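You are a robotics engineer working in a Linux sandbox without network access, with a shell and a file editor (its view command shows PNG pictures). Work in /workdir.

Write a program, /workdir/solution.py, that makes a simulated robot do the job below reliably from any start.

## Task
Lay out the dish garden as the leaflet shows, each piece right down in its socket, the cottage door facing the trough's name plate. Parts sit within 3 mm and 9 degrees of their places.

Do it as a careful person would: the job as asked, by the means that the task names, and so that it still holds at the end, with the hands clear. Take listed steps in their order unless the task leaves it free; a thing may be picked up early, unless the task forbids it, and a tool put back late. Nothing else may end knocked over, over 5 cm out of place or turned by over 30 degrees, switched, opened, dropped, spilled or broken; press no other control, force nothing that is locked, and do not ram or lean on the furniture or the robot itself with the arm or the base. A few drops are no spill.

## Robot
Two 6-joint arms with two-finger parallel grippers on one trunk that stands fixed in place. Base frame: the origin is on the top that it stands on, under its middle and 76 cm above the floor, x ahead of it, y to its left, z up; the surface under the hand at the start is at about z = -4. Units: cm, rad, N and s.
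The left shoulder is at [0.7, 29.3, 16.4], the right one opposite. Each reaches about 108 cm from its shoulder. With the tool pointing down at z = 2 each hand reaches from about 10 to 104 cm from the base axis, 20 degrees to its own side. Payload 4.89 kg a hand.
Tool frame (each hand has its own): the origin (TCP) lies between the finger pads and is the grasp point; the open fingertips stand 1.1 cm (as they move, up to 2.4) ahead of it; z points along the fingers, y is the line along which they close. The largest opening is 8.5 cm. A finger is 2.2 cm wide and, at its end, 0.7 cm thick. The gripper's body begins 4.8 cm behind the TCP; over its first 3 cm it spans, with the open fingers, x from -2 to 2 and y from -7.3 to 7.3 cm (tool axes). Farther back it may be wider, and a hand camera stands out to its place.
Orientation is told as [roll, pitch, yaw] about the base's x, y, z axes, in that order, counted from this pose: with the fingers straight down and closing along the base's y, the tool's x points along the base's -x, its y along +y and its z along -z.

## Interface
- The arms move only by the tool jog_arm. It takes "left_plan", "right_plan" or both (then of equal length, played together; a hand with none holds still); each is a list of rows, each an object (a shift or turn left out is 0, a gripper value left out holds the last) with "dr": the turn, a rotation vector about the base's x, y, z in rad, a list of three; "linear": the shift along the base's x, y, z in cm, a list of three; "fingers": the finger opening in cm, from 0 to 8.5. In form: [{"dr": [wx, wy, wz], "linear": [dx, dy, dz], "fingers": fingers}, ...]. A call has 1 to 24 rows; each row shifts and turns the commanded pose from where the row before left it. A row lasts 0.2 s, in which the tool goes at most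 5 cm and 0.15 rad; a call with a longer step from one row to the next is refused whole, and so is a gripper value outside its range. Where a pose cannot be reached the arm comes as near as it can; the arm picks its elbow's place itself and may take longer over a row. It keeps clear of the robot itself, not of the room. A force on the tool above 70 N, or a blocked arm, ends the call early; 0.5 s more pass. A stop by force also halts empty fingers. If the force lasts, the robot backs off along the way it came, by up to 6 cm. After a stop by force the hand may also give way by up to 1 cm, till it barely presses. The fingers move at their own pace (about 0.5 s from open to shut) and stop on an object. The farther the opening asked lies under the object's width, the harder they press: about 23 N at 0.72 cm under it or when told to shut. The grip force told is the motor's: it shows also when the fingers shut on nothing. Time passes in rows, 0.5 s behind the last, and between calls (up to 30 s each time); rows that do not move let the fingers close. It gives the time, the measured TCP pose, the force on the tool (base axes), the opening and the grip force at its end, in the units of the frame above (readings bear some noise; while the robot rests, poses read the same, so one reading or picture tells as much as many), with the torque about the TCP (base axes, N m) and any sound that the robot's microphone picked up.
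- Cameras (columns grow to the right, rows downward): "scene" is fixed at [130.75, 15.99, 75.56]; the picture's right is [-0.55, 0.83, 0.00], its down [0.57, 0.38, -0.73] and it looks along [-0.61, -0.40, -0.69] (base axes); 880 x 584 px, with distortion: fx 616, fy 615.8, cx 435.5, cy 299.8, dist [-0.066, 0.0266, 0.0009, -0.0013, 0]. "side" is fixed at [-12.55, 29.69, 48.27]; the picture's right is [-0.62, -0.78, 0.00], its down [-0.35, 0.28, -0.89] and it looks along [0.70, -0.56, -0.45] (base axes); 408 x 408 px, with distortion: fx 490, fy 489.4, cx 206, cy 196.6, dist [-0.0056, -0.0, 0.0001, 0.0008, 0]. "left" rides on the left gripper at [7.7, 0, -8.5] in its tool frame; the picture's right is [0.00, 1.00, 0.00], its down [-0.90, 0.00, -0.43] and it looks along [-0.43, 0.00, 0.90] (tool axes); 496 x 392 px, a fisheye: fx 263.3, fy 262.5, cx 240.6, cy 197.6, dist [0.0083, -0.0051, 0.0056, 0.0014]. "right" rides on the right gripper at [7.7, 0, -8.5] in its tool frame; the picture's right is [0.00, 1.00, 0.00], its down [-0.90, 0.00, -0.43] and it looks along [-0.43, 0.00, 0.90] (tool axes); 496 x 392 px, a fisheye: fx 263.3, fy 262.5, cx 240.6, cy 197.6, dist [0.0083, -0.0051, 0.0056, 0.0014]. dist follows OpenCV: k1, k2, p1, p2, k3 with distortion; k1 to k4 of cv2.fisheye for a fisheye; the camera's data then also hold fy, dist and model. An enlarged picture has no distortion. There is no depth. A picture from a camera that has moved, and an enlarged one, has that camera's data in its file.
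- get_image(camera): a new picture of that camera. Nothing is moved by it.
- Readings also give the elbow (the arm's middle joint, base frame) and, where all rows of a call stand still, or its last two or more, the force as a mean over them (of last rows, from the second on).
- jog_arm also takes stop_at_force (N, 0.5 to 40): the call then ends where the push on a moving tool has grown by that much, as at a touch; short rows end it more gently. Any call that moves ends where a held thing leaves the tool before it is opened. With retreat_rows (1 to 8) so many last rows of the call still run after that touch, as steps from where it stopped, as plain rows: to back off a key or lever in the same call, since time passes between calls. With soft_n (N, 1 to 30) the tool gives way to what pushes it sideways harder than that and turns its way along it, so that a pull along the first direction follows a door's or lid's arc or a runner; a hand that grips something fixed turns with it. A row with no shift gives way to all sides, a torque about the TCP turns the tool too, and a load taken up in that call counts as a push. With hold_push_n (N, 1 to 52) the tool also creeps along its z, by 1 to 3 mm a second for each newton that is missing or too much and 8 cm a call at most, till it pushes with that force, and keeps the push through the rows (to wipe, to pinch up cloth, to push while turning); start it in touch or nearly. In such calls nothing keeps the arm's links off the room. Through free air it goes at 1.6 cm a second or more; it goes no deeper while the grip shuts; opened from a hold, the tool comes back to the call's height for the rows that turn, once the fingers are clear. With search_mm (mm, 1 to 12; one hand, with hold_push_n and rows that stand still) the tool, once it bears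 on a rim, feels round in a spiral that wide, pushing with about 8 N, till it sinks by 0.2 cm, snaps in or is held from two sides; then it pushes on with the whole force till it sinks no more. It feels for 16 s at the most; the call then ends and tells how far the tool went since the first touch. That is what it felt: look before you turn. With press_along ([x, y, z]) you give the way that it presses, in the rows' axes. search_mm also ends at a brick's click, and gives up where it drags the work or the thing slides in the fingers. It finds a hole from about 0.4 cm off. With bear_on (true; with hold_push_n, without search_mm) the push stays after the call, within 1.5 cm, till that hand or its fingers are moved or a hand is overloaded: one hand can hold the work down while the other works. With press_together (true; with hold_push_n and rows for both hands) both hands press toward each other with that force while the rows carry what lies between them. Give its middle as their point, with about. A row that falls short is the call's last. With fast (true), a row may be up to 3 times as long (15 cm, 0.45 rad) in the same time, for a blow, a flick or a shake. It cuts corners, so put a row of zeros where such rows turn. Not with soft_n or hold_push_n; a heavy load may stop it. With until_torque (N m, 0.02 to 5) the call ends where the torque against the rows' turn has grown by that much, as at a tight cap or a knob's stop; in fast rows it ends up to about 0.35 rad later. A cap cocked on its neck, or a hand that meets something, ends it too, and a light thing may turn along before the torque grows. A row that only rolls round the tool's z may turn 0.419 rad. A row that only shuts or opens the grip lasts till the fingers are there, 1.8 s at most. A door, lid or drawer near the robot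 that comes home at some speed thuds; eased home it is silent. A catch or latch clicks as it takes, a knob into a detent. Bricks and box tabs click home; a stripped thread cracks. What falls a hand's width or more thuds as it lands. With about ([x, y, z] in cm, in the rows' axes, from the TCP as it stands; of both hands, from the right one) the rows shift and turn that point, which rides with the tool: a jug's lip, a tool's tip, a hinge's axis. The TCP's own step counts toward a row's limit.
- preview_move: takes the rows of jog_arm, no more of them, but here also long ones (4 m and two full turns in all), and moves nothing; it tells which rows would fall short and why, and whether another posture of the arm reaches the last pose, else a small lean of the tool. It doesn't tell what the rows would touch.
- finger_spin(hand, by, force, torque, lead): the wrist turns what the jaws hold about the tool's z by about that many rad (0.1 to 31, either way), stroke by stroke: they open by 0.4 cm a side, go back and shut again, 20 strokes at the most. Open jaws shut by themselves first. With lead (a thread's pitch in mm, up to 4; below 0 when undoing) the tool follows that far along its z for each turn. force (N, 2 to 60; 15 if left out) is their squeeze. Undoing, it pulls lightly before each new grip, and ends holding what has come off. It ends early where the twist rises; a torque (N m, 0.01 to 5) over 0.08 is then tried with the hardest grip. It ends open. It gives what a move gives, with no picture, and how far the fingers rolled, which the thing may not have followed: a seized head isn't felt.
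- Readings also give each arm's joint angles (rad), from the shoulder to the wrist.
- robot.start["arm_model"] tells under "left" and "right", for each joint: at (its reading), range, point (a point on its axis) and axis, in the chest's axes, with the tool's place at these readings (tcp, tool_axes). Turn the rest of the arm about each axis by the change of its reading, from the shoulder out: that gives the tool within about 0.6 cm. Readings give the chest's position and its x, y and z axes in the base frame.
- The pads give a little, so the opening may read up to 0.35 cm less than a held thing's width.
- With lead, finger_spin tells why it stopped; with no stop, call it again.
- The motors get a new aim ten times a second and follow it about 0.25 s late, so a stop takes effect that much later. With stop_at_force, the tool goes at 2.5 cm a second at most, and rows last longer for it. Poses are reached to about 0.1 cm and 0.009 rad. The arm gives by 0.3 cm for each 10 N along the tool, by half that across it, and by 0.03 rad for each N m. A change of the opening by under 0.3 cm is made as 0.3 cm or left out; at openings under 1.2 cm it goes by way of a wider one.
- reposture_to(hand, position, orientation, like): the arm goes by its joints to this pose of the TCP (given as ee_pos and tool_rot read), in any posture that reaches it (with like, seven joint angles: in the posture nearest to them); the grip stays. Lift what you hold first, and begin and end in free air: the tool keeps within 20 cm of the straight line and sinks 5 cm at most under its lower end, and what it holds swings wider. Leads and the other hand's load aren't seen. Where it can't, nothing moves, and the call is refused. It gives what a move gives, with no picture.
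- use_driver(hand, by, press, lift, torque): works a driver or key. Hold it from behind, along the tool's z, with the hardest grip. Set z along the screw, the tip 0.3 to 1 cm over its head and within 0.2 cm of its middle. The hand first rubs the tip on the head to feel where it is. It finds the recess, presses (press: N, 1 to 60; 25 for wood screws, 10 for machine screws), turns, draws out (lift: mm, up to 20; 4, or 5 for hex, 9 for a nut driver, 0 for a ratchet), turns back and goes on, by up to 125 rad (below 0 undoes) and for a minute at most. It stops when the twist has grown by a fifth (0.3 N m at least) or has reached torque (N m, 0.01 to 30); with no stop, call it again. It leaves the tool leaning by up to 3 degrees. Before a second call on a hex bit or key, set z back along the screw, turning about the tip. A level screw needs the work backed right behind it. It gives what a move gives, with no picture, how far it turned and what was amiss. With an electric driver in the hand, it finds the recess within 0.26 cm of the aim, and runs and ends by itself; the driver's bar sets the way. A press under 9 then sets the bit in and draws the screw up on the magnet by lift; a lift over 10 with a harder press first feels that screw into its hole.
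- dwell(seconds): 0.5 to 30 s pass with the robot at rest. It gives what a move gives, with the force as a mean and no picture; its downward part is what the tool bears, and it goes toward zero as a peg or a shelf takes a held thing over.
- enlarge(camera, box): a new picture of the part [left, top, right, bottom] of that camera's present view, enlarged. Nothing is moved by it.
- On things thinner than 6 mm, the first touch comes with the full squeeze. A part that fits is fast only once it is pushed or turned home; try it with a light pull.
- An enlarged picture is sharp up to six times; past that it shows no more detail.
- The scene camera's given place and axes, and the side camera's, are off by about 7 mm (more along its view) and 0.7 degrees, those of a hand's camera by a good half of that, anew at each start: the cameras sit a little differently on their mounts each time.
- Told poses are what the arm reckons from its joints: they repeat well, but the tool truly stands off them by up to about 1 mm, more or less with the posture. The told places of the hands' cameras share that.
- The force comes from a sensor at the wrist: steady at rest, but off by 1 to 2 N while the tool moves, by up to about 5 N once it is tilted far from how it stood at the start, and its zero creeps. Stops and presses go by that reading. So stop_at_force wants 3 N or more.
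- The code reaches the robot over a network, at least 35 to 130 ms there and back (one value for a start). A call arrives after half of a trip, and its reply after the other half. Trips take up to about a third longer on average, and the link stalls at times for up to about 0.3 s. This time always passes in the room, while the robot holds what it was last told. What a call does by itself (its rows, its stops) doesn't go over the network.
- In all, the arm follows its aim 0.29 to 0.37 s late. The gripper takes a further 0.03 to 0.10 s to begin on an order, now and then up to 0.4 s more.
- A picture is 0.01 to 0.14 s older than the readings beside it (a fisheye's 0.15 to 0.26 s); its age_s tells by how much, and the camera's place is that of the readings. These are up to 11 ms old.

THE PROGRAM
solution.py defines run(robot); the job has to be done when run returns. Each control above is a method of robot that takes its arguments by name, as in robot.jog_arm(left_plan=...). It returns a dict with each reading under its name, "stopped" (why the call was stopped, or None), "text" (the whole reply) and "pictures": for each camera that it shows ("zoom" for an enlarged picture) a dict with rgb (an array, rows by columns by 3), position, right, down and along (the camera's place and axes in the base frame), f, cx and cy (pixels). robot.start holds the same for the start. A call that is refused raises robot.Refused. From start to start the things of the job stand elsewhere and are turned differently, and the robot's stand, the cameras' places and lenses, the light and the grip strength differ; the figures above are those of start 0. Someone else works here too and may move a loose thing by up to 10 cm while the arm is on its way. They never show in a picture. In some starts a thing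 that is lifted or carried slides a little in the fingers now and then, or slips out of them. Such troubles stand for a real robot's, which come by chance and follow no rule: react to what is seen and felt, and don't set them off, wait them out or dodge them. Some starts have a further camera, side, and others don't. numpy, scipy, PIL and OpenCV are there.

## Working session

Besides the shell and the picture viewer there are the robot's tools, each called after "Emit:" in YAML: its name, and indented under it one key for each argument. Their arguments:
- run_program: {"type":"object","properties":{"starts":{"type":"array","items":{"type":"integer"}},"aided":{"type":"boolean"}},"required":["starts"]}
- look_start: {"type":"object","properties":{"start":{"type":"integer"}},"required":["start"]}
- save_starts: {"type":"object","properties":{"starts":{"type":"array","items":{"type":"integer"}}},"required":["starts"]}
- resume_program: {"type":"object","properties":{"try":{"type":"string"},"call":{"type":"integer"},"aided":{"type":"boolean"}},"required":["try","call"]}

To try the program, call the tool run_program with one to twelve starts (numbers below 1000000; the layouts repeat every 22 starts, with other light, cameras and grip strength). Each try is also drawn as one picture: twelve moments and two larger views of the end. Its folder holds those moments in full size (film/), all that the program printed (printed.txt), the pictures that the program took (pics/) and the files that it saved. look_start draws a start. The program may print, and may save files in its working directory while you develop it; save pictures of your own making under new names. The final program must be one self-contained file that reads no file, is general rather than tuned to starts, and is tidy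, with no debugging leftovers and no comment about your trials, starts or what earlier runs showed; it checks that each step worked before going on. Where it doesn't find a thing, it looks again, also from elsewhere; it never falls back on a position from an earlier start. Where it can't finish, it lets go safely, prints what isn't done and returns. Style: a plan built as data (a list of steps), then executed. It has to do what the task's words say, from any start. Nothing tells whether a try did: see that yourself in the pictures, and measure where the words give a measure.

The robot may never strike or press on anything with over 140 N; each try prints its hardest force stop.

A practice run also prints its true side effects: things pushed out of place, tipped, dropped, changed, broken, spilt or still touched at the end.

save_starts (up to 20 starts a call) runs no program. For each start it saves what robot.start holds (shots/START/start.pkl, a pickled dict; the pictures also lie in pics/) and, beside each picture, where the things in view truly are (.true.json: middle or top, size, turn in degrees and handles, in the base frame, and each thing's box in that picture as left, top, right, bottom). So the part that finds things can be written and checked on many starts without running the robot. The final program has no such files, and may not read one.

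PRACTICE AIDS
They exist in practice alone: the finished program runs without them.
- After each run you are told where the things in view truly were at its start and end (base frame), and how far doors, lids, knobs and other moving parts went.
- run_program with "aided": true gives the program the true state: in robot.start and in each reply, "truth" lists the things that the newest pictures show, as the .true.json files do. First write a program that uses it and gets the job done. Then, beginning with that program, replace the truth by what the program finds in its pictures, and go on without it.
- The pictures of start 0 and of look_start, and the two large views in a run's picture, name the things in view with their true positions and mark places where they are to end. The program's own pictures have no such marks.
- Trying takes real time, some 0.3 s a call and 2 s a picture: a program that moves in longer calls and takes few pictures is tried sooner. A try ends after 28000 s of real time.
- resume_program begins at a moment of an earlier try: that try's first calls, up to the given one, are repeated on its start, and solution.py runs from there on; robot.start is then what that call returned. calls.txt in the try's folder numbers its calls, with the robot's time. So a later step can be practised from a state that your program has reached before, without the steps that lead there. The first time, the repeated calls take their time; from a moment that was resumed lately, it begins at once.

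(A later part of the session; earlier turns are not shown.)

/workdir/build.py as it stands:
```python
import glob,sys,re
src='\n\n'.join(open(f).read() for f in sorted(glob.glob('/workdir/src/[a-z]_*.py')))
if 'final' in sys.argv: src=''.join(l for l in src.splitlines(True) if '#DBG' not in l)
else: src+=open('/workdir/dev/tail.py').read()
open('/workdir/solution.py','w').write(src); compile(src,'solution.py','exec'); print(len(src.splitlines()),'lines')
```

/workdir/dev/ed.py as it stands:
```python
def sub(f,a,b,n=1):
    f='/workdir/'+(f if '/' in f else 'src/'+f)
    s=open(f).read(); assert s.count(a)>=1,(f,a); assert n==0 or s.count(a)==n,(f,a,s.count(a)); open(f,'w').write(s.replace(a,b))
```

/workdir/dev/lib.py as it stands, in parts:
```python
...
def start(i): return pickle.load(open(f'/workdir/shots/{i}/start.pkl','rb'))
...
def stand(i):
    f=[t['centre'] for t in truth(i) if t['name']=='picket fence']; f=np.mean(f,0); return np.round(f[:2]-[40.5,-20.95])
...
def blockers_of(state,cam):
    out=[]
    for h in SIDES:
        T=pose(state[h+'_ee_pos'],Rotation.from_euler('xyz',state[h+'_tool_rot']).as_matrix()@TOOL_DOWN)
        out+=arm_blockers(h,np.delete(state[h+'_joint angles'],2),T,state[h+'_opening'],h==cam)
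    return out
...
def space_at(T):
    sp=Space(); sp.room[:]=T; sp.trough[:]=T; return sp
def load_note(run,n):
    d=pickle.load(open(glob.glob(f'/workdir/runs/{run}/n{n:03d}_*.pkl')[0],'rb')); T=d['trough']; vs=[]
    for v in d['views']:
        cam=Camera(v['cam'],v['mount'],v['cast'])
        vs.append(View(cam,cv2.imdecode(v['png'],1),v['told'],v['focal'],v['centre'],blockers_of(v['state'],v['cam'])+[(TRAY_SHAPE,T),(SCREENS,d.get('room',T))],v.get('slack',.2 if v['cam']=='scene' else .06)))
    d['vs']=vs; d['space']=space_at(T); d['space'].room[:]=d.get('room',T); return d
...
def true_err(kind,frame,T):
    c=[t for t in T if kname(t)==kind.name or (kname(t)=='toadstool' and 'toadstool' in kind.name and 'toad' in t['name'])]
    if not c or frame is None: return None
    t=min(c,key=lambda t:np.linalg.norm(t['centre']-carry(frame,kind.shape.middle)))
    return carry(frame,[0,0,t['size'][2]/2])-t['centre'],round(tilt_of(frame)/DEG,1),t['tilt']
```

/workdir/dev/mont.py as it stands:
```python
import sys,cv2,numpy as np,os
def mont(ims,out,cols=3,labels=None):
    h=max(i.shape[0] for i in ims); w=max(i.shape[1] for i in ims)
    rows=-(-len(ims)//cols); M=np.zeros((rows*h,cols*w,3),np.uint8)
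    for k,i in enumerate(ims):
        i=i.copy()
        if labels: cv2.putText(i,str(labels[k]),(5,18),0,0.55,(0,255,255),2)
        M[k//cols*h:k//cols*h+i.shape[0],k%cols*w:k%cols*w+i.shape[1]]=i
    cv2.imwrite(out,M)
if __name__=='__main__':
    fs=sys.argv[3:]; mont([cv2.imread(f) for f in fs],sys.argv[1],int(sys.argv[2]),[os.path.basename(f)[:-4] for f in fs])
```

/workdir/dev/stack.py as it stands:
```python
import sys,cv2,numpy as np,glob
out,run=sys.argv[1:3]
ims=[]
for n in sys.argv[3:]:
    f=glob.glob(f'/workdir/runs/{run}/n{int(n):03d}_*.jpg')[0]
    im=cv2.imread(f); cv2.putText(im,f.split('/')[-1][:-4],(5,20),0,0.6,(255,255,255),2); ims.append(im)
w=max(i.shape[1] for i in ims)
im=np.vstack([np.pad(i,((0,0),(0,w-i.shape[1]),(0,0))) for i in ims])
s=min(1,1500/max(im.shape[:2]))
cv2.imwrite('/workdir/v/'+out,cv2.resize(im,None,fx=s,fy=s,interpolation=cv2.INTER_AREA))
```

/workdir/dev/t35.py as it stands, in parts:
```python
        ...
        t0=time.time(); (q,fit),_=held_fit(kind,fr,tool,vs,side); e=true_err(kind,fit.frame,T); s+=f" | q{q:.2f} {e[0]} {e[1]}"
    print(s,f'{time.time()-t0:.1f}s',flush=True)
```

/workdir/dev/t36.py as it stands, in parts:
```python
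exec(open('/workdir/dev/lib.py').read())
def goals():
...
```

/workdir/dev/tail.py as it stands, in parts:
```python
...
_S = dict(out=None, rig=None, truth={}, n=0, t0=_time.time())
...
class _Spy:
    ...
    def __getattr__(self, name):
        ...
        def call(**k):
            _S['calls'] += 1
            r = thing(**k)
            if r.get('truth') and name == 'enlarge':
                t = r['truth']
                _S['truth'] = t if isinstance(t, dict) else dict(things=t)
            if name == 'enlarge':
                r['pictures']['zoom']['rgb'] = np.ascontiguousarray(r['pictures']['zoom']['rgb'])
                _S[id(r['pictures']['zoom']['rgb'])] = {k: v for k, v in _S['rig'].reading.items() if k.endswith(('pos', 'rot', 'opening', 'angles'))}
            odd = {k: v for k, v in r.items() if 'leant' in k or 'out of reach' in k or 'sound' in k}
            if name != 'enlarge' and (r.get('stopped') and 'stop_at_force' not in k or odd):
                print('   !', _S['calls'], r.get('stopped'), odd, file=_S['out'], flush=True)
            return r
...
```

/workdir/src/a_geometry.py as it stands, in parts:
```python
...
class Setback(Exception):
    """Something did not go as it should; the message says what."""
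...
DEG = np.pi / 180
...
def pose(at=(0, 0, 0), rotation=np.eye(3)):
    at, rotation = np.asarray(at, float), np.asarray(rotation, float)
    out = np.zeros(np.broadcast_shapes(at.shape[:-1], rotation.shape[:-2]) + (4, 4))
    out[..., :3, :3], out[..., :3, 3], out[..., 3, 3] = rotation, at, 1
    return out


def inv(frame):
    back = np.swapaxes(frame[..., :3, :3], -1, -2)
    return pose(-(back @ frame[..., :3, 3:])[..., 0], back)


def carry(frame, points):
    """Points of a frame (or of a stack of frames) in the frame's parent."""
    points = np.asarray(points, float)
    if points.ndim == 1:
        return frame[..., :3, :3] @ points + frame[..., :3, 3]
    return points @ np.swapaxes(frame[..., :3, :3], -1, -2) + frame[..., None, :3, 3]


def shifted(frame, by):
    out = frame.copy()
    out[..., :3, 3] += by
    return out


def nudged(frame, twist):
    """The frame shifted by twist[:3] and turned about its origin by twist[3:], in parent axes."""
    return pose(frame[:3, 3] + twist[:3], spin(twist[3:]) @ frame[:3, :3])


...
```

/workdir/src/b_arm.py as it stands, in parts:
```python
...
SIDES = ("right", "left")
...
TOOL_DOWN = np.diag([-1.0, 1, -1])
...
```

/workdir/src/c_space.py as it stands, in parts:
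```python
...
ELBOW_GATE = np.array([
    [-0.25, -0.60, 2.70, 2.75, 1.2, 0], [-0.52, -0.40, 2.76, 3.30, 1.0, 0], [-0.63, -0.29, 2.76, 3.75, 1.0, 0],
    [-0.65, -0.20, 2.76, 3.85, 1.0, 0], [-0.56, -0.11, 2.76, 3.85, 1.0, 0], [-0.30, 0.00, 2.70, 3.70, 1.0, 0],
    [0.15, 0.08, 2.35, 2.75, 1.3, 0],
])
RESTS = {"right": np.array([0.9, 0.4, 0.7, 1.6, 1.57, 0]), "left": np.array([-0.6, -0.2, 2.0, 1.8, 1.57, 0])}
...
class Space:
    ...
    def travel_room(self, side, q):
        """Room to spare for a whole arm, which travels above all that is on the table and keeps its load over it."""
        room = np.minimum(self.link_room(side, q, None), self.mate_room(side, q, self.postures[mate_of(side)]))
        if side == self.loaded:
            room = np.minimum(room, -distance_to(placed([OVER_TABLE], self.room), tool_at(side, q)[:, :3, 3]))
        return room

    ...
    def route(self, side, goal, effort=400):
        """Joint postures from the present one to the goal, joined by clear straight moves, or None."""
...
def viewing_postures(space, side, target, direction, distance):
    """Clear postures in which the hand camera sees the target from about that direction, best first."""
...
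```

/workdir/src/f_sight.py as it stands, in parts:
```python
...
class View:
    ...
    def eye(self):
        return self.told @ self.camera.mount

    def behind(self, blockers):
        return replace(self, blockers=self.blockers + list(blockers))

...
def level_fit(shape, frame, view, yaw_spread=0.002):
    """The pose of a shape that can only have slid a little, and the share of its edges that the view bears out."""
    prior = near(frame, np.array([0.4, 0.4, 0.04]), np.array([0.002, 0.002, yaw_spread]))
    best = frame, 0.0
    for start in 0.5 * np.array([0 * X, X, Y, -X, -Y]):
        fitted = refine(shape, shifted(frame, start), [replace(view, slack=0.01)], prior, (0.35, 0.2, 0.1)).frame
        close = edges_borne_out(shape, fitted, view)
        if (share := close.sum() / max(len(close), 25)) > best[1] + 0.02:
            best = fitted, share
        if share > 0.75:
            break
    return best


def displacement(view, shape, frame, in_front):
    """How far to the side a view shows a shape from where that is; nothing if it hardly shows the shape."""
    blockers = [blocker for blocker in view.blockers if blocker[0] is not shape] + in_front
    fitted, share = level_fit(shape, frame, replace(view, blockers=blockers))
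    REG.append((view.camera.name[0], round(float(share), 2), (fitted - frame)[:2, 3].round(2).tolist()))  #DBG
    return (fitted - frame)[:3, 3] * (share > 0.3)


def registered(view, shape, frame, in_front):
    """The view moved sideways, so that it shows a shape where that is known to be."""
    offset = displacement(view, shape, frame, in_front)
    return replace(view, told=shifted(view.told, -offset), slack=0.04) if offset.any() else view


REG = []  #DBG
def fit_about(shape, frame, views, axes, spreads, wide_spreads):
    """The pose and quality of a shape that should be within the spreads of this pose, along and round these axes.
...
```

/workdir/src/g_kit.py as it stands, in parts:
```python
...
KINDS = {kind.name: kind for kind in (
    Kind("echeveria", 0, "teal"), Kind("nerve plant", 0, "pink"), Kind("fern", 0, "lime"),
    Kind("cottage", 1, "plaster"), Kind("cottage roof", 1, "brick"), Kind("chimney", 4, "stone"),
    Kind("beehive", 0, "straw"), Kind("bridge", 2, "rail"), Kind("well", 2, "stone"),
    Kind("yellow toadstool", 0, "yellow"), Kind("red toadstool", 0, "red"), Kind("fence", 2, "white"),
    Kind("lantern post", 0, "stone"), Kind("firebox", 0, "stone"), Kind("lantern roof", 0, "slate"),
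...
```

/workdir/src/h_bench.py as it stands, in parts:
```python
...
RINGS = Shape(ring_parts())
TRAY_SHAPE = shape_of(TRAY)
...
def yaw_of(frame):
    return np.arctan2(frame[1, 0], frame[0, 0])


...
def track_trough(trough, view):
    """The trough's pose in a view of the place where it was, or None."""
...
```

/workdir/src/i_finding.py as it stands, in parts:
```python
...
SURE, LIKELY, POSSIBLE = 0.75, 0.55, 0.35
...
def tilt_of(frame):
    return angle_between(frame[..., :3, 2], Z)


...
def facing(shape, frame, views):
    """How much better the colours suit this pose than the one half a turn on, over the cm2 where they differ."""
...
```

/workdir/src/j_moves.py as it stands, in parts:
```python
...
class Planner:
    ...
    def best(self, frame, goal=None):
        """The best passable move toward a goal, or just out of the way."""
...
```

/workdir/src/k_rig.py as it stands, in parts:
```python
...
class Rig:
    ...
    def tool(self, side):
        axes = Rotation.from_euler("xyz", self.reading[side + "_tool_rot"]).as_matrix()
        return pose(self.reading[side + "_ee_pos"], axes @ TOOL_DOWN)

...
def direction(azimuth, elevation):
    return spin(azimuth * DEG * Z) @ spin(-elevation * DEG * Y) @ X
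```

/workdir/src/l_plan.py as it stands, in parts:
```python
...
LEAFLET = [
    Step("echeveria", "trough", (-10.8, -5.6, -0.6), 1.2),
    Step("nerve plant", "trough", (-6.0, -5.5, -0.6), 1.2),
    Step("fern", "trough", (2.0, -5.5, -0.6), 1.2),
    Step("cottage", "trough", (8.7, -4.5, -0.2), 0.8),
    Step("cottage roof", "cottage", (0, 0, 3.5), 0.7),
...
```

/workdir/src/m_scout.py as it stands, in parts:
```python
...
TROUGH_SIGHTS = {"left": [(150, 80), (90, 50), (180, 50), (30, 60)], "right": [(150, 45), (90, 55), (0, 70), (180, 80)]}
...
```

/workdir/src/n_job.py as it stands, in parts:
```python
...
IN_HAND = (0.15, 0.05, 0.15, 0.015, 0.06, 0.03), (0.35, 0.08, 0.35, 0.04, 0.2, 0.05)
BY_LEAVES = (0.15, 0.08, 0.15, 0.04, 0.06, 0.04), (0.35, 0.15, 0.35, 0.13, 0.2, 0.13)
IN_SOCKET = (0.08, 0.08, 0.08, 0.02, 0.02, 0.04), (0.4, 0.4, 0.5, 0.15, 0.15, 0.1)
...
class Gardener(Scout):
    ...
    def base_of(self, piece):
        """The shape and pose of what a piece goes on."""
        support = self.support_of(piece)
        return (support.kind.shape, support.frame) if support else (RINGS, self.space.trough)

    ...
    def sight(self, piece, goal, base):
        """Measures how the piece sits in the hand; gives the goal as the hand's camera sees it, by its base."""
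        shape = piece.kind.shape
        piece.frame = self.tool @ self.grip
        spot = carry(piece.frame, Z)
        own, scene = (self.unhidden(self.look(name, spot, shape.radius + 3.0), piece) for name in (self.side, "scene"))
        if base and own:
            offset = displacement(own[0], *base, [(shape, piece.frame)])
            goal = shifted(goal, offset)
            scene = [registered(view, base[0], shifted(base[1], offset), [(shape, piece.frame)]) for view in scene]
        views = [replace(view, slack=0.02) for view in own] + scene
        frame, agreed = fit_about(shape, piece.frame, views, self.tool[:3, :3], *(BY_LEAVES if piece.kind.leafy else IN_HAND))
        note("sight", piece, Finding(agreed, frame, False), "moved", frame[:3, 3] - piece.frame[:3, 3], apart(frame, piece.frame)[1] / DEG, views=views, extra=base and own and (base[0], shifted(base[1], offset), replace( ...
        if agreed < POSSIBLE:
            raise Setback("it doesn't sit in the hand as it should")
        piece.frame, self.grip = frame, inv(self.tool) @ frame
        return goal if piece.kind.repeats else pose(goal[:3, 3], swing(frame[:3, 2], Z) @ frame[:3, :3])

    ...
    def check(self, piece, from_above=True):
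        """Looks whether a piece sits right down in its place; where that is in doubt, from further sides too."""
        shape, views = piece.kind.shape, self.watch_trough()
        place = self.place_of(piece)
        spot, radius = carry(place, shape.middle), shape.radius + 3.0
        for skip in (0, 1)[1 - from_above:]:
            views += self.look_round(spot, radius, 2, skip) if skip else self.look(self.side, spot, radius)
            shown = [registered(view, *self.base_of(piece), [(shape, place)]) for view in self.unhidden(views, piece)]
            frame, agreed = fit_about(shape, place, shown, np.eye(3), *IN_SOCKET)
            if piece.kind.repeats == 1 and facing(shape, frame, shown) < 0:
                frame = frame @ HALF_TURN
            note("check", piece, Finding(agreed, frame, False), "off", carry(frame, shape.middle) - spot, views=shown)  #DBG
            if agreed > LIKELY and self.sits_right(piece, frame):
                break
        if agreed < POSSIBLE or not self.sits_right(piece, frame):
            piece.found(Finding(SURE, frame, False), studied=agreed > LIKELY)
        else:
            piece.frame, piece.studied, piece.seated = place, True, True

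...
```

```bash
cd /workdir && cat > dev/t39.py <<'E'
exec(open('/workdir/dev/lib.py').read())
import re
run=sys.argv[1]; what=sys.argv[2]
rng=np.random.default_rng(1)
def nominal(T):
    G={}; out=[]
    for s in LEAFLET: g=np.array(s.foot)+G.get(s.on,0); G[s.piece]=g; out.append(T@pose(g))
    return out
for line in open(f'/workdir/runs/{run}/out.txt'):
    m=re.match(r' *(\d+) t\d+ c\d+ '+what+r' (.*?) q ',line)
    if not m: continue
    n=int(m[1]); d=load_note(run,n); kind=KINDS[m[2]]; shape=kind.shape; T=d['trough']; N=nominal(T); t0=time.time()
    idx=min([i for i,s in enumerate(LEAFLET) if s.piece==kind.name],key=lambda i:np.linalg.norm((N[i]-d['frame'])[:2,3]))
    place=N[idx]; st=LEAFLET[idx]
    others=[(KINDS[k].shape,N[i] if seated else f) for i,(k,f,seated) in enumerate(d['pieces']) if f is not None and i!=idx]
    base=(RINGS,T) if st.on=='trough' else (KINDS[st.on].shape,N[[s.piece for s in LEAFLET].index(st.on)])
    views=[v.behind(others) for v in d['vs']]; REG.clear()
    TT=d['truth'].get('things',[])
    if what=='check':
        shown=[registered(v,*base,[(shape,place)]) for v in views]
        fr,q=fit_about(shape,place,shown,np.eye(3),*IN_SOCKET)
        te=true_err(kind,fr,TT)
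        print(f"{n} {kind.name:13.13s} q {q:.2f} off {carry(fr,shape.middle)-carry(place,shape.middle)} tilt {tilt_of(fr)/DEG:.1f}/{te and te[2]} yaw {yaw_of(fr)/DEG:.0f}",REG,f'{time.time()-t0:.1f}s', f"face {facing(shape,fr,shown):.1f}" if kind.repeats==1 else '')
    else:
        side=views[0].camera.name; S=d['state']; tool=pose(S[side+'_ee_pos'],Rotation.from_euler('xyz',S[side+'_tool_rot']).as_matrix()@TOOL_DOWN)
        own,scene=views[:1],views[1:]; ref=d['frame']
        off=displacement(own[0],*base,[(shape,ref)])
        scene=[registered(v,base[0],shifted(base[1],off),[(shape,ref)]) for v in scene]
        vs=[replace(own[0],slack=.02)]+scene; out=''
        for tw in ([0,0,0,0,0,0],[.4,0,.4,0,.2,0],[-.3,0,.7,0,-.35,0]):
            mid=pose(carry(ref,shape.middle)); A=tool[:3,:3]; f0=nudged(mid,np.r_[A@tw[:3],A@tw[3:]])@inv(mid)@ref
            fr,q=fit_about(shape,f0,vs,A,*(BY_LEAVES if kind.leafy else IN_HAND))
            te=true_err(kind,fr,TT); out+=f" | q {q:.2f} d {(fr-ref)[:3,3]} t {tilt_of(fr)/DEG:.0f}"
        print(f"{n} {kind.name:9.9s} T{te and te[2]}",out,REG,f'{(time.time()-t0)/3:.1f}s')
E
(python dev/t39.py 013_start1 check > /tmp/a.txt 2>&1; python dev/t39.py 013_start6 check >> /tmp/a.txt 2>&1) & python dev/t39.py 013_start1 sight > /tmp/b.txt 2>&1; wait; cat /tmp/a.txt /tmp/b.txt | sed 's/  */ /g'
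```

```text
27 echeveria q 0.91 off [ 0.03 -0.03 0.01] tilt 0.0/0 yaw 0 [('l', 0.76, [-0.0, -0.18]), ('s', 0.89, [-0.0, -0.01])] 0.7s 
40 nerve plant q 0.89 off [-0.2 0.06 0.37] tilt 9.1/13 yaw -0 [('r', 0.61, [0.19, -0.24]), ('s', 0.76, [0.15, -0.18])] 0.9s 
50 fern q 0.94 off [ 0.07 -0.02 -0.01] tilt 0.1/0 yaw 0 [('r', 0.69, [0.16, -0.15]), ('s', 0.81, [0.12, -0.18])] 0.8s 
67 cottage q 0.81 off [ 0.04 -0.01 -0.03] tilt 0.5/0 yaw 0 [('r', 0.56, [0.17, -0.07]), ('s', 0.72, [0.13, -0.17])] 1.2s face 10.3
76 cottage roof q 0.89 off [0.04 0.01 0.02] tilt 0.2/0 yaw -1 [('r', 0.87, [0.22, -0.11]), ('s', 0.78, [0.21, -0.13])] 0.7s face 3.0
111 chimney q 0.82 off [ 0.01 0.01 -0. ] tilt 0.2/0 yaw 1 [('r', 0.85, [0.28, -0.04]), ('s', 0.77, [0.25, -0.07])] 0.6s 
125 beehive q 0.90 off [-0.44 -0.32 -0.24] tilt 1.7/0 yaw -0 [('l', 0.41, [0.53, -0.2]), ('s', 0.83, [0.13, -0.17])] 0.6s 
134 bridge q 0.69 off [ 0.05 -0.03 0.05] tilt 0.2/0 yaw 0 [('l', 0.9, [0.08, -0.28]), ('s', 0.79, [0.13, -0.17])] 1.3s 
143 well q 0.74 off [-0. -0. -0.02] tilt 0.4/0 yaw -0 [('l', 0.76, [0.09, -0.34]), ('s', 0.72, [0.12, -0.16])] 1.1s 
152 yellow toadst q 0.81 off [0.09 0.11 0.22] tilt 1.8/0 yaw 1 [('l', 0.75, [0.05, -0.37]), ('s', 0.77, [0.13, -0.17])] 0.6s 
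161 red toadstool q 0.71 off [0.25 0.55 0.46] tilt 3.2/0 yaw 0 [('r', 0.8, [-0.16, -0.43]), ('s', 0.62, [0.11, -0.14])] 0.8s 
171 fence q 0.80 off [-0.02 0.01 0.02] tilt 0.3/0 yaw 0 [('l', 0.75, [0.04, -0.29]), ('s', 0.7, [0.12, -0.14])] 1.0s 
180 fence q 0.75 off [0.02 0.02 0.02] tilt 0.3/0 yaw 1 [('r', 0.84, [0.11, -0.03]), ('s', 0.67, [0.11, -0.16])] 0.9s 
190 lantern post q 0.79 off [-0.02 -0.05 0.04] tilt 0.1/0 yaw 0 [('l', 0.42, [-0.08, -0.52]), ('s', 0.77, [-0.07, -0.2])] 0.7s 
199 firebox q 0.80 off [ 0.04 -0.01 0.02] tilt 0.1/0 yaw 0 [('r', 0.89, [-0.14, -0.35]), ('s', 0.16, [0.25, -0.4])] 0.7s 
211 lantern roof q 0.52 off [-0.04 -0. 0. ] tilt 0.3/0 yaw 0 [('l', 0.57, [-0.65, 0.14]), ('s', 0.82, [-0.12, -0.3])] 1.1s 
27 echeveria q 0.89 off [-0.02 0.01 0.01] tilt 0.0/0 yaw 0 [('r', 0.76, [0.0, -0.06]), ('s', 0.87, [-0.01, -0.01])] 0.6s 
50 fern q 0.93 off [-0.02 0.02 -0. ] tilt 0.0/0 yaw -0 [('r', 0.9, [0.02, -0.07]), ('s', 0.87, [-0.0, -0.01])] 0.7s 
59 cottage q 0.91 off [ 0. -0. -0.05] tilt 0.5/0 yaw 0 [('r', 0.92, [0.06, -0.09]), ('s', 0.81, [-0.0, -0.01])] 0.9s face 10.3
68 cottage roof q 0.82 off [ 0.05 -0.01 0. ] tilt 0.1/0 yaw 0 [('r', 0.3, [0.06, 0.07]), ('s', 0.87, [0.05, -0.08])] 0.8s face 3.1
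80 chimney q 0.80 off [ 0.01 -0.03 -0.02] tilt 0.2/0 yaw -0 [('r', 0.72, [0.02, 0.09]), ('s', 0.92, [-0.03, -0.09])] 0.5s 
89 beehive q 0.96 off [ 0.01 -0.01 0.02] tilt 0.1/0 yaw -0 [('l', 0.63, [-0.11, 0.06]), ('s', 0.88, [-0.0, -0.01])] 0.6s 
98 bridge q 0.86 off [-0.03 -0.01 0.02] tilt 0.3/0 yaw -0 [('r', 0.91, [0.09, 0.03]), ('s', 0.83, [-0.0, -0.01])] 1.4s 
108 well q 0.79 off [ 0.05 -0.01 0.03] tilt 0.2/0 yaw -0 [('r', 0.77, [0.06, -0.11]), ('s', 0.72, [-0.0, -0.01])] 1.1s 
117 yellow toadst q 0.79 off [ 0.02 -0.03 0.02] tilt 0.2/0 yaw 0 [('r', 0.75, [0.04, -0.03]), ('s', 0.82, [0.01, -0.01])] 0.6s 
127 red toadstool q 0.78 off [ 0.05 -0.02 0.09] tilt 0.2/0 yaw 0 [('r', 0.89, [0.08, -0.19]), ('s', 0.83, [-0.11, -0.13])] 0.6s 
136 fence q 0.67 off [ 0.06 -0.02 0.01] tilt 0.3/0 yaw -0 [('r', 0.63, [-0.08, -0.05]), ('s', 0.81, [-0.1, -0.11])] 0.9s 
188 fence q 0.78 off [-1.13 0.36 -0.04] tilt 1.0/0 yaw 1 [('r', 0.33, [-0.09, -0.01]), ('s', 0.35, [-0.03, -0.43])] 1.7s 
200 lantern post q 0.66 off [-0.15 -0.17 0.33] tilt 4.8/0 yaw -1 [('l', 0.26, [0.52, -0.04]), ('s', 0.64, [-0.87, -0.12])] 1.4s 
23 echeveria T0 | q 0.86 d [-0.04 -0.06 0. ] t 1 | q 0.86 d [-0.04 -0.06 -0.01] t 1 | q 0.86 d [-0.02 -0.07 -0.02] t 0 [('l', 0.7, [-0.01, -0.17]), ('s', 0.86, [-0.0, 0.15])] 1.2s
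35 nerve pla T14 | q 0.93 d [ 0.34 -0.52 -0.01] t 13 | q 0.93 d [ 0.32 -0.54 -0.04] t 14 | q 0.94 d [ 0.28 -0.56 -0.07] t 14 [('r', 0.66, [-0.02, -0.02]), ('s', 0.74, [0.01, 0.01])] 1.1s
45 fern T5 | q 0.89 d [ 0.09 -0.06 0.02] t 5 | q 0.89 d [ 0.09 -0.08 -0. ] t 5 | q 0.83 d [-0.44 -0.69 -0.5 ] t 12 [('r', 0.69, [0.18, -0.14]), ('s', 0.77, [-0.03, -0.04])] 0.9s
63 cottage T0 | q 0.74 d [ 0.02 0.03 -0. ] t 0 | q 0.74 d [ 0.02 0.03 -0. ] t 0 | q 0.74 d [ 0.02 0.01 -0.01] t 0 [('r', 0.64, [0.17, -0.11]), ('s', 0.68, [-0.05, -0.06])] 0.8s
72 cottage r T1 | q 0.83 d [-0.01 -0.02 -0. ] t 1 | q 0.83 d [-0.02 0.01 -0.01] t 1 | q 0.83 d [-0.02 -0.06 -0.01] t 1 [('r', 0.78, [0.23, -0.11]), ('s', 0.77, [-0.04, -0.0])] 0.5s
107 chimney T1 | q 0.74 d [ 0.01 -0.06 -0.02] t 1 | q 0.75 d [ 0.02 -0.07 -0.04] t 1 | q 0.75 d [ 0.02 -0.13 -0.06] t 1 [('r', 0.91, [0.29, -0.09]), ('s', 0.75, [-0.01, 0.06])] 0.5s
120 beehive T2 | q 0.81 d [ 0.01 -0.02 0.07] t 2 | q 0.80 d [0.03 0.01 0.08] t 2 | q 0.72 d [-0.67 -0.68 -0.51] t 22 [('l', 0.79, [0.07, -0.35]), ('s', 0.79, [0.05, 0.17])] 0.4s
130 bridge T1 | q 0.56 d [ 0.01 -0.02 -0.01] t 1 | q 0.55 d [-0.05 -0.04 0.01] t 2 | q 0.54 d [ 0.11 -0. -0.14] t 2 [('l', 0.81, [0.2, -0.3]), ('s', 0.78, [-0.1, 0.1])] 1.4s
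139 well T1 | q 0.72 d [ 0. -0.04 -0.03] t 1 | q 0.72 d [-0.01 -0.04 -0.04] t 1 | q 0.73 d [-0.01 -0.07 -0.06] t 1 [('l', 0.75, [0.06, -0.39]), ('s', 0.71, [0.03, 0.19])] 0.9s
148 yellow to T1 | q 0.72 d [-0.02 -0.04 -0.01] t 1 | q 0.74 d [-0.07 -0.1 -0.13] t 2 | q 0.74 d [-0.27 -0.34 -0.32] t 1 [('l', 0.7, [0.03, -0.35]), ('s', 0.77, [0.09, 0.17])] 0.5s
157 red toads T0 | q 0.60 d [0.02 0.01 0.01] t 0 | q 0.61 d [0.03 0.02 0. ] t 1 | q 0.61 d [ 0.03 -0.07 -0.03] t 0 [('r', 0.52, [0.1, -0.04]), ('s', 0.66, [-0.01, -0.05])] 0.6s
166 fence T0 | q 0.64 d [-0.01 0.02 0.03] t 2 | q 0.64 d [-0.01 0.03 0.02] t 2 | q 0.65 d [-0.01 -0.03 0.02] t 3 [('l', 0.75, [0.04, -0.32]), ('s', 0.71, [0.07, 0.14])] 0.8s
176 fence T0 | q 0.61 d [ 0.02 -0.01 -0.08] t 0 | q 0.60 d [-0. -0.02 -0.1 ] t 1 | q 0.49 d [ 0.2 0.03 -0.46] t 4 [('r', 0.68, [0.12, -0.05]), ('s', 0.7, [-0.0, -0.11])] 0.9s
185 lantern p T1 | q 0.57 d [-0.06 -0. 0.01] t 0 | q 0.56 d [-0.27 0.02 -0.01] t 5 | q 0.44 d [ 1.03 -0.15 0.33] t 18 [('l', 0.65, [0.17, -0.25]), ('s', 0.7, [-0.03, 0.05])] 0.8s
195 firebox T0 | q 0.71 d [ 0. -0.03 -0.01] t 1 | q 0.74 d [-0.02 -0.05 -0.05] t 1 | q 0.71 d [-0.17 -0.2 -0.12] t 0 [('r', 0.87, [-0.14, -0.39]), ('s', 0.0, [0.0, 0.0])] 0.5s
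207 lantern r T0 | q 0.41 d [-0.02 -0. 0. ] t 1 | q 0.42 d [-0.03 -0.02 -0. ] t 1 | q 0.35 d [ 0.43 -0.41 -0.78] t 21 [('l', 0.65, [-0.03, -0.48]), ('s', 0.77, [-0.04, 0.09])] 0.7s
```

```bash
cd /workdir && python dev/stack.py a.jpg 013_start1 125 161 207 211
```

```text
(no output)
```

View /workdir/v/a.jpg

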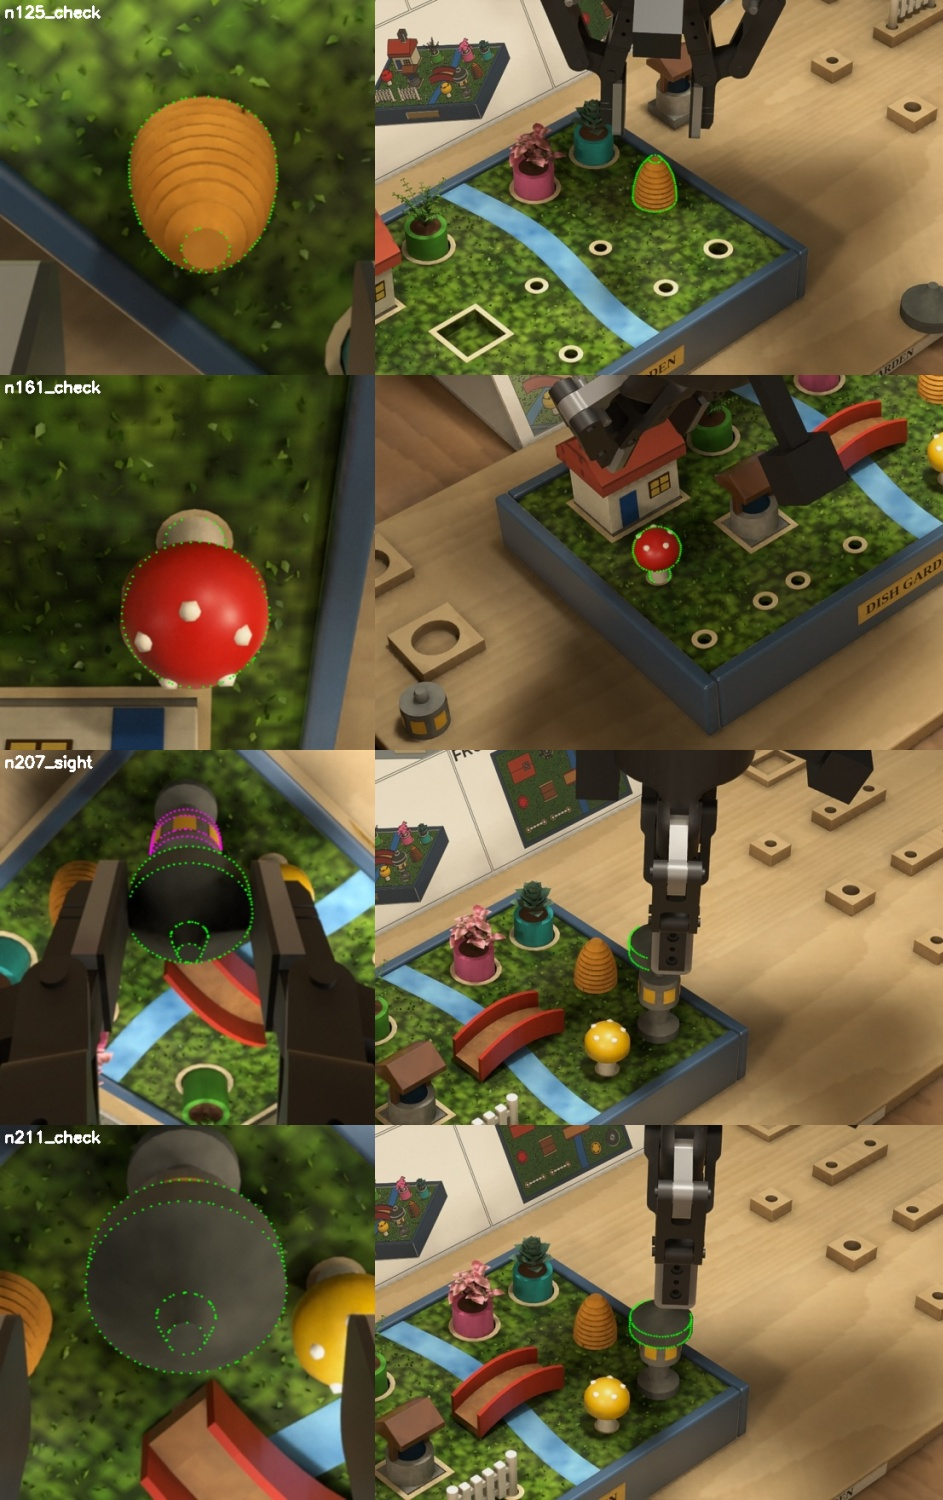

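```bash
cd /workdir && python - <<'E'
exec(open('/workdir/dev/ed.py').read())
sub('f_sight.py','> best[1] + 0.02:','> best[1] + 0.08:')
sub('n_job.py','''        spot, radius = carry(place, shape.middle), shape.radius + 3.0
''','''        spot, radius = carry(place, shape.middle), 8.0
''')
sub('n_job.py','''registered(view, *self.base_of(piece), [(shape, place)]) for''','''registered(view, RINGS, self.space.trough, [(shape, place)]) for''')
sub('n_job.py','''        if agreed < POSSIBLE:
            raise Setback("it doesn't sit''','''        if agreed < 0.25:
            raise Setback("it doesn't sit''')
E
cat > dev/t40.py <<'E'
exec(open('/workdir/dev/lib.py').read())
for run,ns in (('013_start6',(117,127,136,188,200)),('013_start1',(40,161,211))):
  for n in ns:
    d=load_note(run,n); T=d['trough']; v=d['vs'][-1].behind([(KINDS[k].shape,f) for k,f,s in d['pieces'] if f is not None])
    for dx,dy,yw in ((0,0,0),(3,-2,4),(-8,4,-12)):
        T0=nudged(T,np.array([dx,dy,0,0,0,yw*DEG])); t0=time.time(); REG.clear()
        r=track_trough(T0,replace(v,blockers=[(s,T0 if s is TRAY_SHAPE else f) for s,f in v.blockers]))
        print(n,(dx,dy,yw),None if r is None else ((r-T)[:2,3],round((yaw_of(r)-yaw_of(T))/DEG,2)),REG,f'{time.time()-t0:.1f}')
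E
cat > dev/t41.py <<'E'
exec(open('/workdir/dev/lib.py').read())
for i in range(22):
    S=start(i); tr=pose(O+[*stand(i),0]); sp=space_at(tr); t0=time.time()
    sp.postures={s:np.delete(S[s+'_joint angles'],2) for s in SIDES}; out=f"{i} lift {sp.postures['right'][1]:.2f} room {sp.travel_room('right',sp.postures['right'])[0]:.1f}/{sp.travel_room('left',sp.postures['left'])[0]:.1f}"
    for side in ('left','right'):
        if side=='right':
            lift=sp.postures['right'][1]
            for first in np.argsort(np.abs(ELBOW_GATE[:,1]-lift)) if lift<-0.08 else ():
                if path:=sp.route('right',ELBOW_GATE[first],effort=30):
                    path=path+list(ELBOW_GATE[first+1:]); q=np.vstack([np.linspace(a,b,30) for a,b in zip(path,path[1:])])
                    out+=f" gate {first} n{len(path)} min {sp.travel_room('right',q).min():.1f}"; sp.postures['right']=path[-1]; break
            else: out+=' nogate' if lift<-0.08 else ' free'
        got=0
        for sight in TROUGH_SIGHTS[side]:
            for p in islice(viewing_postures(sp,side,tr[:3,3],direction(*sight),32),3):
                if sp.route(side,p,100): sp.postures[side]=p; got+=1; break
        out+=f" {side} {got} {'rest' if sp.route(side,RESTS[side]) else 'NOREST'}"; sp.postures[side]=RESTS[side].copy()
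    print(out,f'{time.time()-t0:.0f}s',flush=True)
E
python dev/t40.py > /tmp/a.txt 2>&1 & python dev/t41.py; wait; cat /tmp/a.txt
```

```text
0 lift -0.65 room -0.2/4.2 left 4 rest gate 0 n8 min -0.2 right 4 rest 0s
1 lift -0.41 room 0.5/5.1 left 4 rest gate 1 n7 min 0.5 right 4 rest 0s
2 lift -0.62 room -0.0/1.4 left 4 rest gate 0 n8 min -0.0 right 4 rest 0s
3 lift -0.43 room 1.0/5.1 left 4 rest gate 1 n7 min 1.0 right 4 rest 0s
4 lift -0.20 room 1.9/5.1 left 4 rest gate 3 n5 min 1.9 right 4 rest 0s
5 lift -0.81 room 1.6/5.1 left 4 rest gate 0 n8 min 1.6 right 4 rest 0s
6 lift -0.04 room 1.1/5.1 left 4 rest free right 4 rest 0s
7 lift -0.76 room -1.3/5.1 left 4 rest gate 0 n8 min -1.3 right 4 rest 0s
8 lift -0.78 room -0.0/5.1 left 4 rest gate 0 n9 min -0.0 right 4 rest 0s
9 lift 0.01 room 0.3/5.0 left 4 rest free right 4 rest 0s
10 lift -0.54 room 1.3/5.1 left 4 rest gate 0 n8 min 1.3 right 4 rest 0s
11 lift -0.50 room -0.9/4.0 left 4 rest gate 1 n7 min -0.9 right 4 rest 0s
12 lift -0.72 room 2.8/5.1 left 4 rest gate 0 n8 min 2.2 right 4 rest 0s
13 lift -0.60 room 1.9/5.1 left 4 rest gate 0 n8 min 1.9 right 4 rest 0s
14 lift -0.38 room -1.5/2.9 left 4 rest gate 1 n7 min -1.5 right 4 rest 0s
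15 lift -0.17 room 0.3/5.1 left 4 rest gate 3 n5 min 0.3 right 4 rest 0s
16 lift -0.40 room 3.3/5.1 left 4 rest gate 1 n7 min 2.2 right 4 rest 0s
17 lift -0.68 room 2.0/5.1 left 4 rest gate 0 n8 min 1.0 right 4 rest 0s
18 lift -0.57 room -0.7/4.7 left 4 rest gate 0 n8 min -0.7 right 4 rest 0s
19 lift -0.70 room -0.8/4.8 left 4 rest gate 0 n8 min -0.8 right 4 rest 0s
20 lift -0.68 room 2.6/5.1 left 4 rest gate 0 n8 min 2.0 right 4 rest 0s
21 lift -0.30 room 1.5/5.1 left 4 rest gate 2 n6 min 1.5 right 4 rest 0s
117 (0, 0, 0) (array([ 0.01, -0.01]), np.float64(-0.01)) [('track', np.float64(0.84))] 0.1
117 (3, -2, 4) (array([ 0.01, -0.01]), np.float64(-0.0)) [('track', np.float64(0.23))] 0.7
117 (-8, 4, -12) (array([ 0.01, -0.01]), np.float64(0.02)) [('track', np.float64(0.17))] 0.7
127 (0, 0, 0) (array([-0.11, -0.11]), np.float64(-0.29)) [('track', np.float64(0.8))] 0.1
127 (3, -2, 4) (array([-0.11, -0.11]), np.float64(-0.3)) [('track', np.float64(0.2))] 0.6
127 (-8, 4, -12) (array([-0.11, -0.11]), np.float64(-0.3)) [('track', np.float64(0.22))] 0.5
136 (0, 0, 0) (array([-0.12, -0.11]), np.float64(-0.3)) [('track', np.float64(0.78))] 0.1
136 (3, -2, 4) (array([-0.12, -0.11]), np.float64(-0.29)) [('track', np.float64(0.21))] 0.5
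136 (-8, 4, -12) (array([-0.12, -0.11]), np.float64(-0.31)) [('track', np.float64(0.18))] 0.5
188 (0, 0, 0) (array([-0.97, -0.09]), np.float64(1.28)) [('track', np.float64(0.33))] 0.6
188 (3, -2, 4) (array([-0.97, -0.08]), np.float64(1.29)) [('track', np.float64(0.15))] 0.7
188 (-8, 4, -12) (array([-0.96, -0.09]), np.float64(1.28)) [('track', np.float64(0.19))] 0.6
200 (0, 0, 0) (array([-0.96, -0.09]), np.float64(1.26)) [('track', np.float64(0.85))] 0.2
200 (3, -2, 4) (array([-0.97, -0.1 ]), np.float64(1.28)) [('track', np.float64(0.27))] 0.5
200 (-8, 4, -12) (array([-0.97, -0.1 ]), np.float64(1.23)) [('track', np.float64(0.18))] 0.8
40 (0, 0, 0) (array([ 0.16, -0.17]), np.float64(0.53)) [('track', np.float64(0.76))] 0.2
40 (3, -2, 4) (array([ 0.16, -0.17]), np.float64(0.53)) [('track', np.float64(0.26))] 1.1
40 (-8, 4, -12) (array([ 0.16, -0.17]), np.float64(0.52)) [('track', np.float64(0.16))] 0.9
161 (0, 0, 0) (array([ 0.13, -0.17]), np.float64(0.44)) [('track', np.float64(0.62))] 0.3
161 (3, -2, 4) (array([ 0.14, -0.18]), np.float64(0.52)) [('track', np.float64(0.22))] 0.8
161 (-8, 4, -12) (array([ 0.14, -0.17]), np.float64(0.51)) [('track', np.float64(0.21))] 0.7
211 (0, 0, 0) (array([-0.07, -0.19]), np.float64(0.73)) [('track', np.float64(0.76))] 0.0
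211 (3, -2, 4) (array([-0.07, -0.2 ]), np.float64(0.69)) [('track', np.float64(0.18))] 0.4
211 (-8, 4, -12) (array([-0.07, -0.19]), np.float64(0.7)) [('track', np.float64(0.14))] 0.6
```

```bash
cd /workdir && python - <<'E'
exec(open('/workdir/dev/ed.py').read())
sub('dev/tail.py',"""            _S['calls'] += 1
""","""            _S['calls'] += 1
            if _time.time() - _S['t0'] > _LIMIT:
                raise TimeoutError('dev limit')
""")
sub('dev/tail.py',"_TN = {","_LIMIT = 900\n_TN = {")
E
cat > dev/names.py <<'E'
import ast,builtins,symtable,sys
src=open('/workdir/solution.py').read(); top=symtable.symtable(src,'s','exec'); G={s.get_name() for s in top.get_symbols() if s.is_assigned() or s.is_imported() or s.is_namespace()}
used=set()
def walk(t):
    for s in t.get_symbols():
        if s.is_referenced() and (s.is_global() or t is top):
            used.add(s.get_name())
            if s.get_name() not in G and not hasattr(builtins,s.get_name()): print('undefined',s.get_name(),'in',t.get_name())
        if t is not top and s.is_local() and not s.is_referenced() and not s.is_parameter() and s.get_name()!='_' and t.get_type()=='function' and not s.is_free() and not any(s.get_name() in [x.get_name() for x in c.get_symbols()] for c in t.get_children()): print('unused local',s.get_name(),t.get_name())
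    for c in t.get_children(): walk(c)
walk(top); print('unused globals',sorted(G-used))
tree=ast.parse(src); attrs={n.attr for n in ast.walk(tree) if isinstance(n,ast.Attribute)}
print('unused methods',[f.name for c in tree.body if isinstance(c,ast.ClassDef) for f in c.body if isinstance(f,ast.FunctionDef) and f.name not in attrs and not f.name.startswith('__')])
E
python build.py final && python dev/names.py && python build.py
```

```text
2360 lines
unused local angles lathe
unused local enters cast
unused local leaves cast
unused local heights distance
unused local outside sketch
unused local middle fit_about
unused local balls holds_of
unused local paint ring_parts
unused local grown ring_parts
unused local zs ring_parts
unused local a ring_parts
unused local b ring_parts
unused local signs shape_of
unused local board calibrate
unused local frame residuals
unused local mounts residuals
unused local size __init__
unused local shape _reach
unused local offsets stage_spots
unused local x look_round
unused local y look_round
unused local view look_over_table
unused local x look_over_table
unused local spots make_room
unused globals ['TROUGH_TOP', 'run']
unused methods []
2480 lines
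```

Emit:
run_program:
  starts: [3,21]
  aided: true

```text
start 3: the program ran to its end; ended at 400 s after 192 calls; force stops 0; side effects: none; picture: runs/017_start3/film.png
truly, at the start (base frame, cm): cottage middle [43.5, -36.8, -0.7], turned -180.0 degrees; cottage roof middle [40.5, -6.3, -2.2], turned 180.0 degrees; cottage chimney middle [24.2, -44.4, -2.3], turned -58.0 degrees; plug fern middle [104.4, -32.6, -1.1], turned 112.0 degrees; garden toadstool middle [21.0, -27.4, -1.9], turned -160.0 degrees; picket fence middle [35.5, -29.5, -0.8], turned -180.0 degrees; wishing well middle [56.3, -34.1, -0.1], turned -146.0 degrees; plug nerve plant middle [101.2, -4.5, -2.6], turned -9.0 degrees; lantern post middle [50.9, -21.3, -0.6], turned -66.0 degrees; picket fence middle [35.5, -22.4, -0.8], turned -180.0 degrees; garden bridge middle [24.4, -9.7, -2.1], turned 45.0 degrees; lantern firebox middle [69.5, -11.6, -1.6], turned 149.0 degrees; garden toadstool middle [41.9, -31.1, -0.7], turned 23.0 degrees; plug echeveria middle [21.5, -15.2, -1.4], turned 109.0 degrees; lantern roof middle [34.7, -42.7, -2.9], turned 8.0 degrees; straw beehive middle [95.8, -24.4, -0.8], turned 90.0 degrees
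truly, at the end (base frame, cm): cottage middle [43.5, -36.8, -0.7], turned -180.0 degrees; cottage roof middle [40.5, -6.3, -2.2], turned 180.0 degrees; cottage chimney middle [24.2, -44.4, -2.3], turned -58.0 degrees; plug fern middle [104.4, -32.6, -1.1], turned 112.0 degrees; garden toadstool middle [21.0, -27.4, -1.9], turned -160.0 degrees; picket fence middle [35.5, -29.5, -0.8], turned -180.0 degrees; wishing well middle [56.3, -34.1, -0.1], turned -146.0 degrees; plug nerve plant middle [68.9, -29.6, 1.9], turned 61.0 degrees; lantern post middle [50.9, -21.3, -0.6], turned -66.0 degrees; picket fence middle [35.5, -22.4, -0.8], turned -180.0 degrees; garden bridge middle [24.4, -9.7, -2.1], turned 45.0 degrees; lantern firebox middle [69.5, -11.6, -1.6], turned 149.0 degrees; garden toadstool middle [41.9, -31.1, -0.7], turned 23.0 degrees; plug echeveria middle [63.9, -29.9, 2.0], turned -163.0 degrees; lantern roof middle [34.7, -42.7, -2.9], turned 8.0 degrees; straw beehive middle [95.8, -24.4, -0.8], turned 90.0 degrees
fern: the fingers closed on nothing
fern: the fingers closed on nothing
fern: the fingers closed on nothing
fern: the fingers closed on nothing
fern: the fingers closed on nothing
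CRASH 
    picture = self.robot.enlarge(camera=name, box=[int(edge) for edge in (*low, *high)])["pictures"]["zoom"]
              ~~~~~~~~~~~~~~~~~~^^^^^^^^^^^^^^^^^^^^^^^^^^^^^^^^^^^^^^^^^^^^^^^^^^^^^^^^
  File "solution.py", line 2447, in call
    raise TimeoutError('dev limit')
TimeoutError: dev limit

start 21: the program ran to its end; ended at 407 s after 195 calls; force stops 0; side effects: none; picture: runs/017_start21/film.png
truly, at the start (base frame, cm): cottage middle [34.9, -44.9, -1.9], turned 83.0 degrees; cottage roof middle [43.7, -35.8, -1.1], turned 172.0 degrees; cottage chimney middle [40.0, -20.8, -1.1], turned -105.0 degrees; plug fern middle [88.6, -4.0, -2.6], turned 169.0 degrees; garden toadstool middle [19.0, -13.4, -1.9], turned -157.0 degrees; picket fence middle [35.5, -29.5, -0.8], turned -180.0 degrees; wishing well middle [48.4, -14.2, -0.1], turned 64.0 degrees; plug nerve plant middle [102.7, -31.5, -1.5], turned -101.0 degrees; lantern post middle [17.9, -29.2, -3.0], turned 149.0 degrees; picket fence middle [35.5, -22.4, -0.8], turned -180.0 degrees; garden bridge middle [38.0, -9.1, -1.5], turned 93.0 degrees; lantern firebox middle [95.8, -41.6, -2.8], turned 38.0 degrees; garden toadstool middle [55.4, -21.9, -0.7], turned -145.0 degrees; plug echeveria middle [24.4, -45.3, -2.6], turned 163.0 degrees; lantern roof middle [24.0, -7.1, -2.2], turned -164.0 degrees; straw beehive middle [96.2, -26.8, -0.8], turned -167.0 degrees
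truly, at the end (base frame, cm): cottage middle [34.9, -44.9, -1.9], turned 83.0 degrees; cottage roof middle [43.7, -35.8, -1.1], turned 172.0 degrees; cottage chimney middle [40.0, -20.8, -1.1], turned -105.0 degrees; plug fern middle [76.7, -29.7, 2.3], turned 8.0 degrees; garden toadstool middle [19.0, -13.4, -1.9], turned -157.0 degrees; picket fence middle [35.5, -29.5, -0.8], turned -180.0 degrees; wishing well middle [48.4, -14.2, -0.1], turned 64.0 degrees; plug nerve plant middle [102.7, -31.5, -1.5], turned -101.0 degrees; lantern post middle [17.9, -29.2, -3.0], turned 149.0 degrees; picket fence middle [35.5, -22.4, -0.8], turned -180.0 degrees; garden bridge middle [37.1, -8.5, -2.0], turned 79.0 degrees; lantern firebox middle [95.8, -41.6, -2.8], turned 38.0 degrees; garden toadstool middle [55.4, -21.9, -0.7], turned -145.0 degrees; plug echeveria middle [63.9, -30.0, 2.0], turned -84.0 degrees; lantern roof middle [24.0, -7.1, -2.2], turned -164.0 degrees; straw beehive middle [96.2, -26.8, -0.8], turned -167.0 degrees
find the pieces: a pose was out of reach
echeveria: it slipped out of the fingers
seat: a pose was out of reach
CRASH ^^^^^^^^^^^^^^^^^
  File "solution.py", line 1768, in jog
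    self.take(self.robot.jog_arm(**{side + "_plan": rows}, **options))
              ~~~~~~~~~~~~~~~~~~^^^^^^^^^^^^^^^^^^^^^^^^^^^^^^^^^^^^^
  File "solution.py", line 2447, in call
    raise TimeoutError('dev limit')
TimeoutError: dev limit
```

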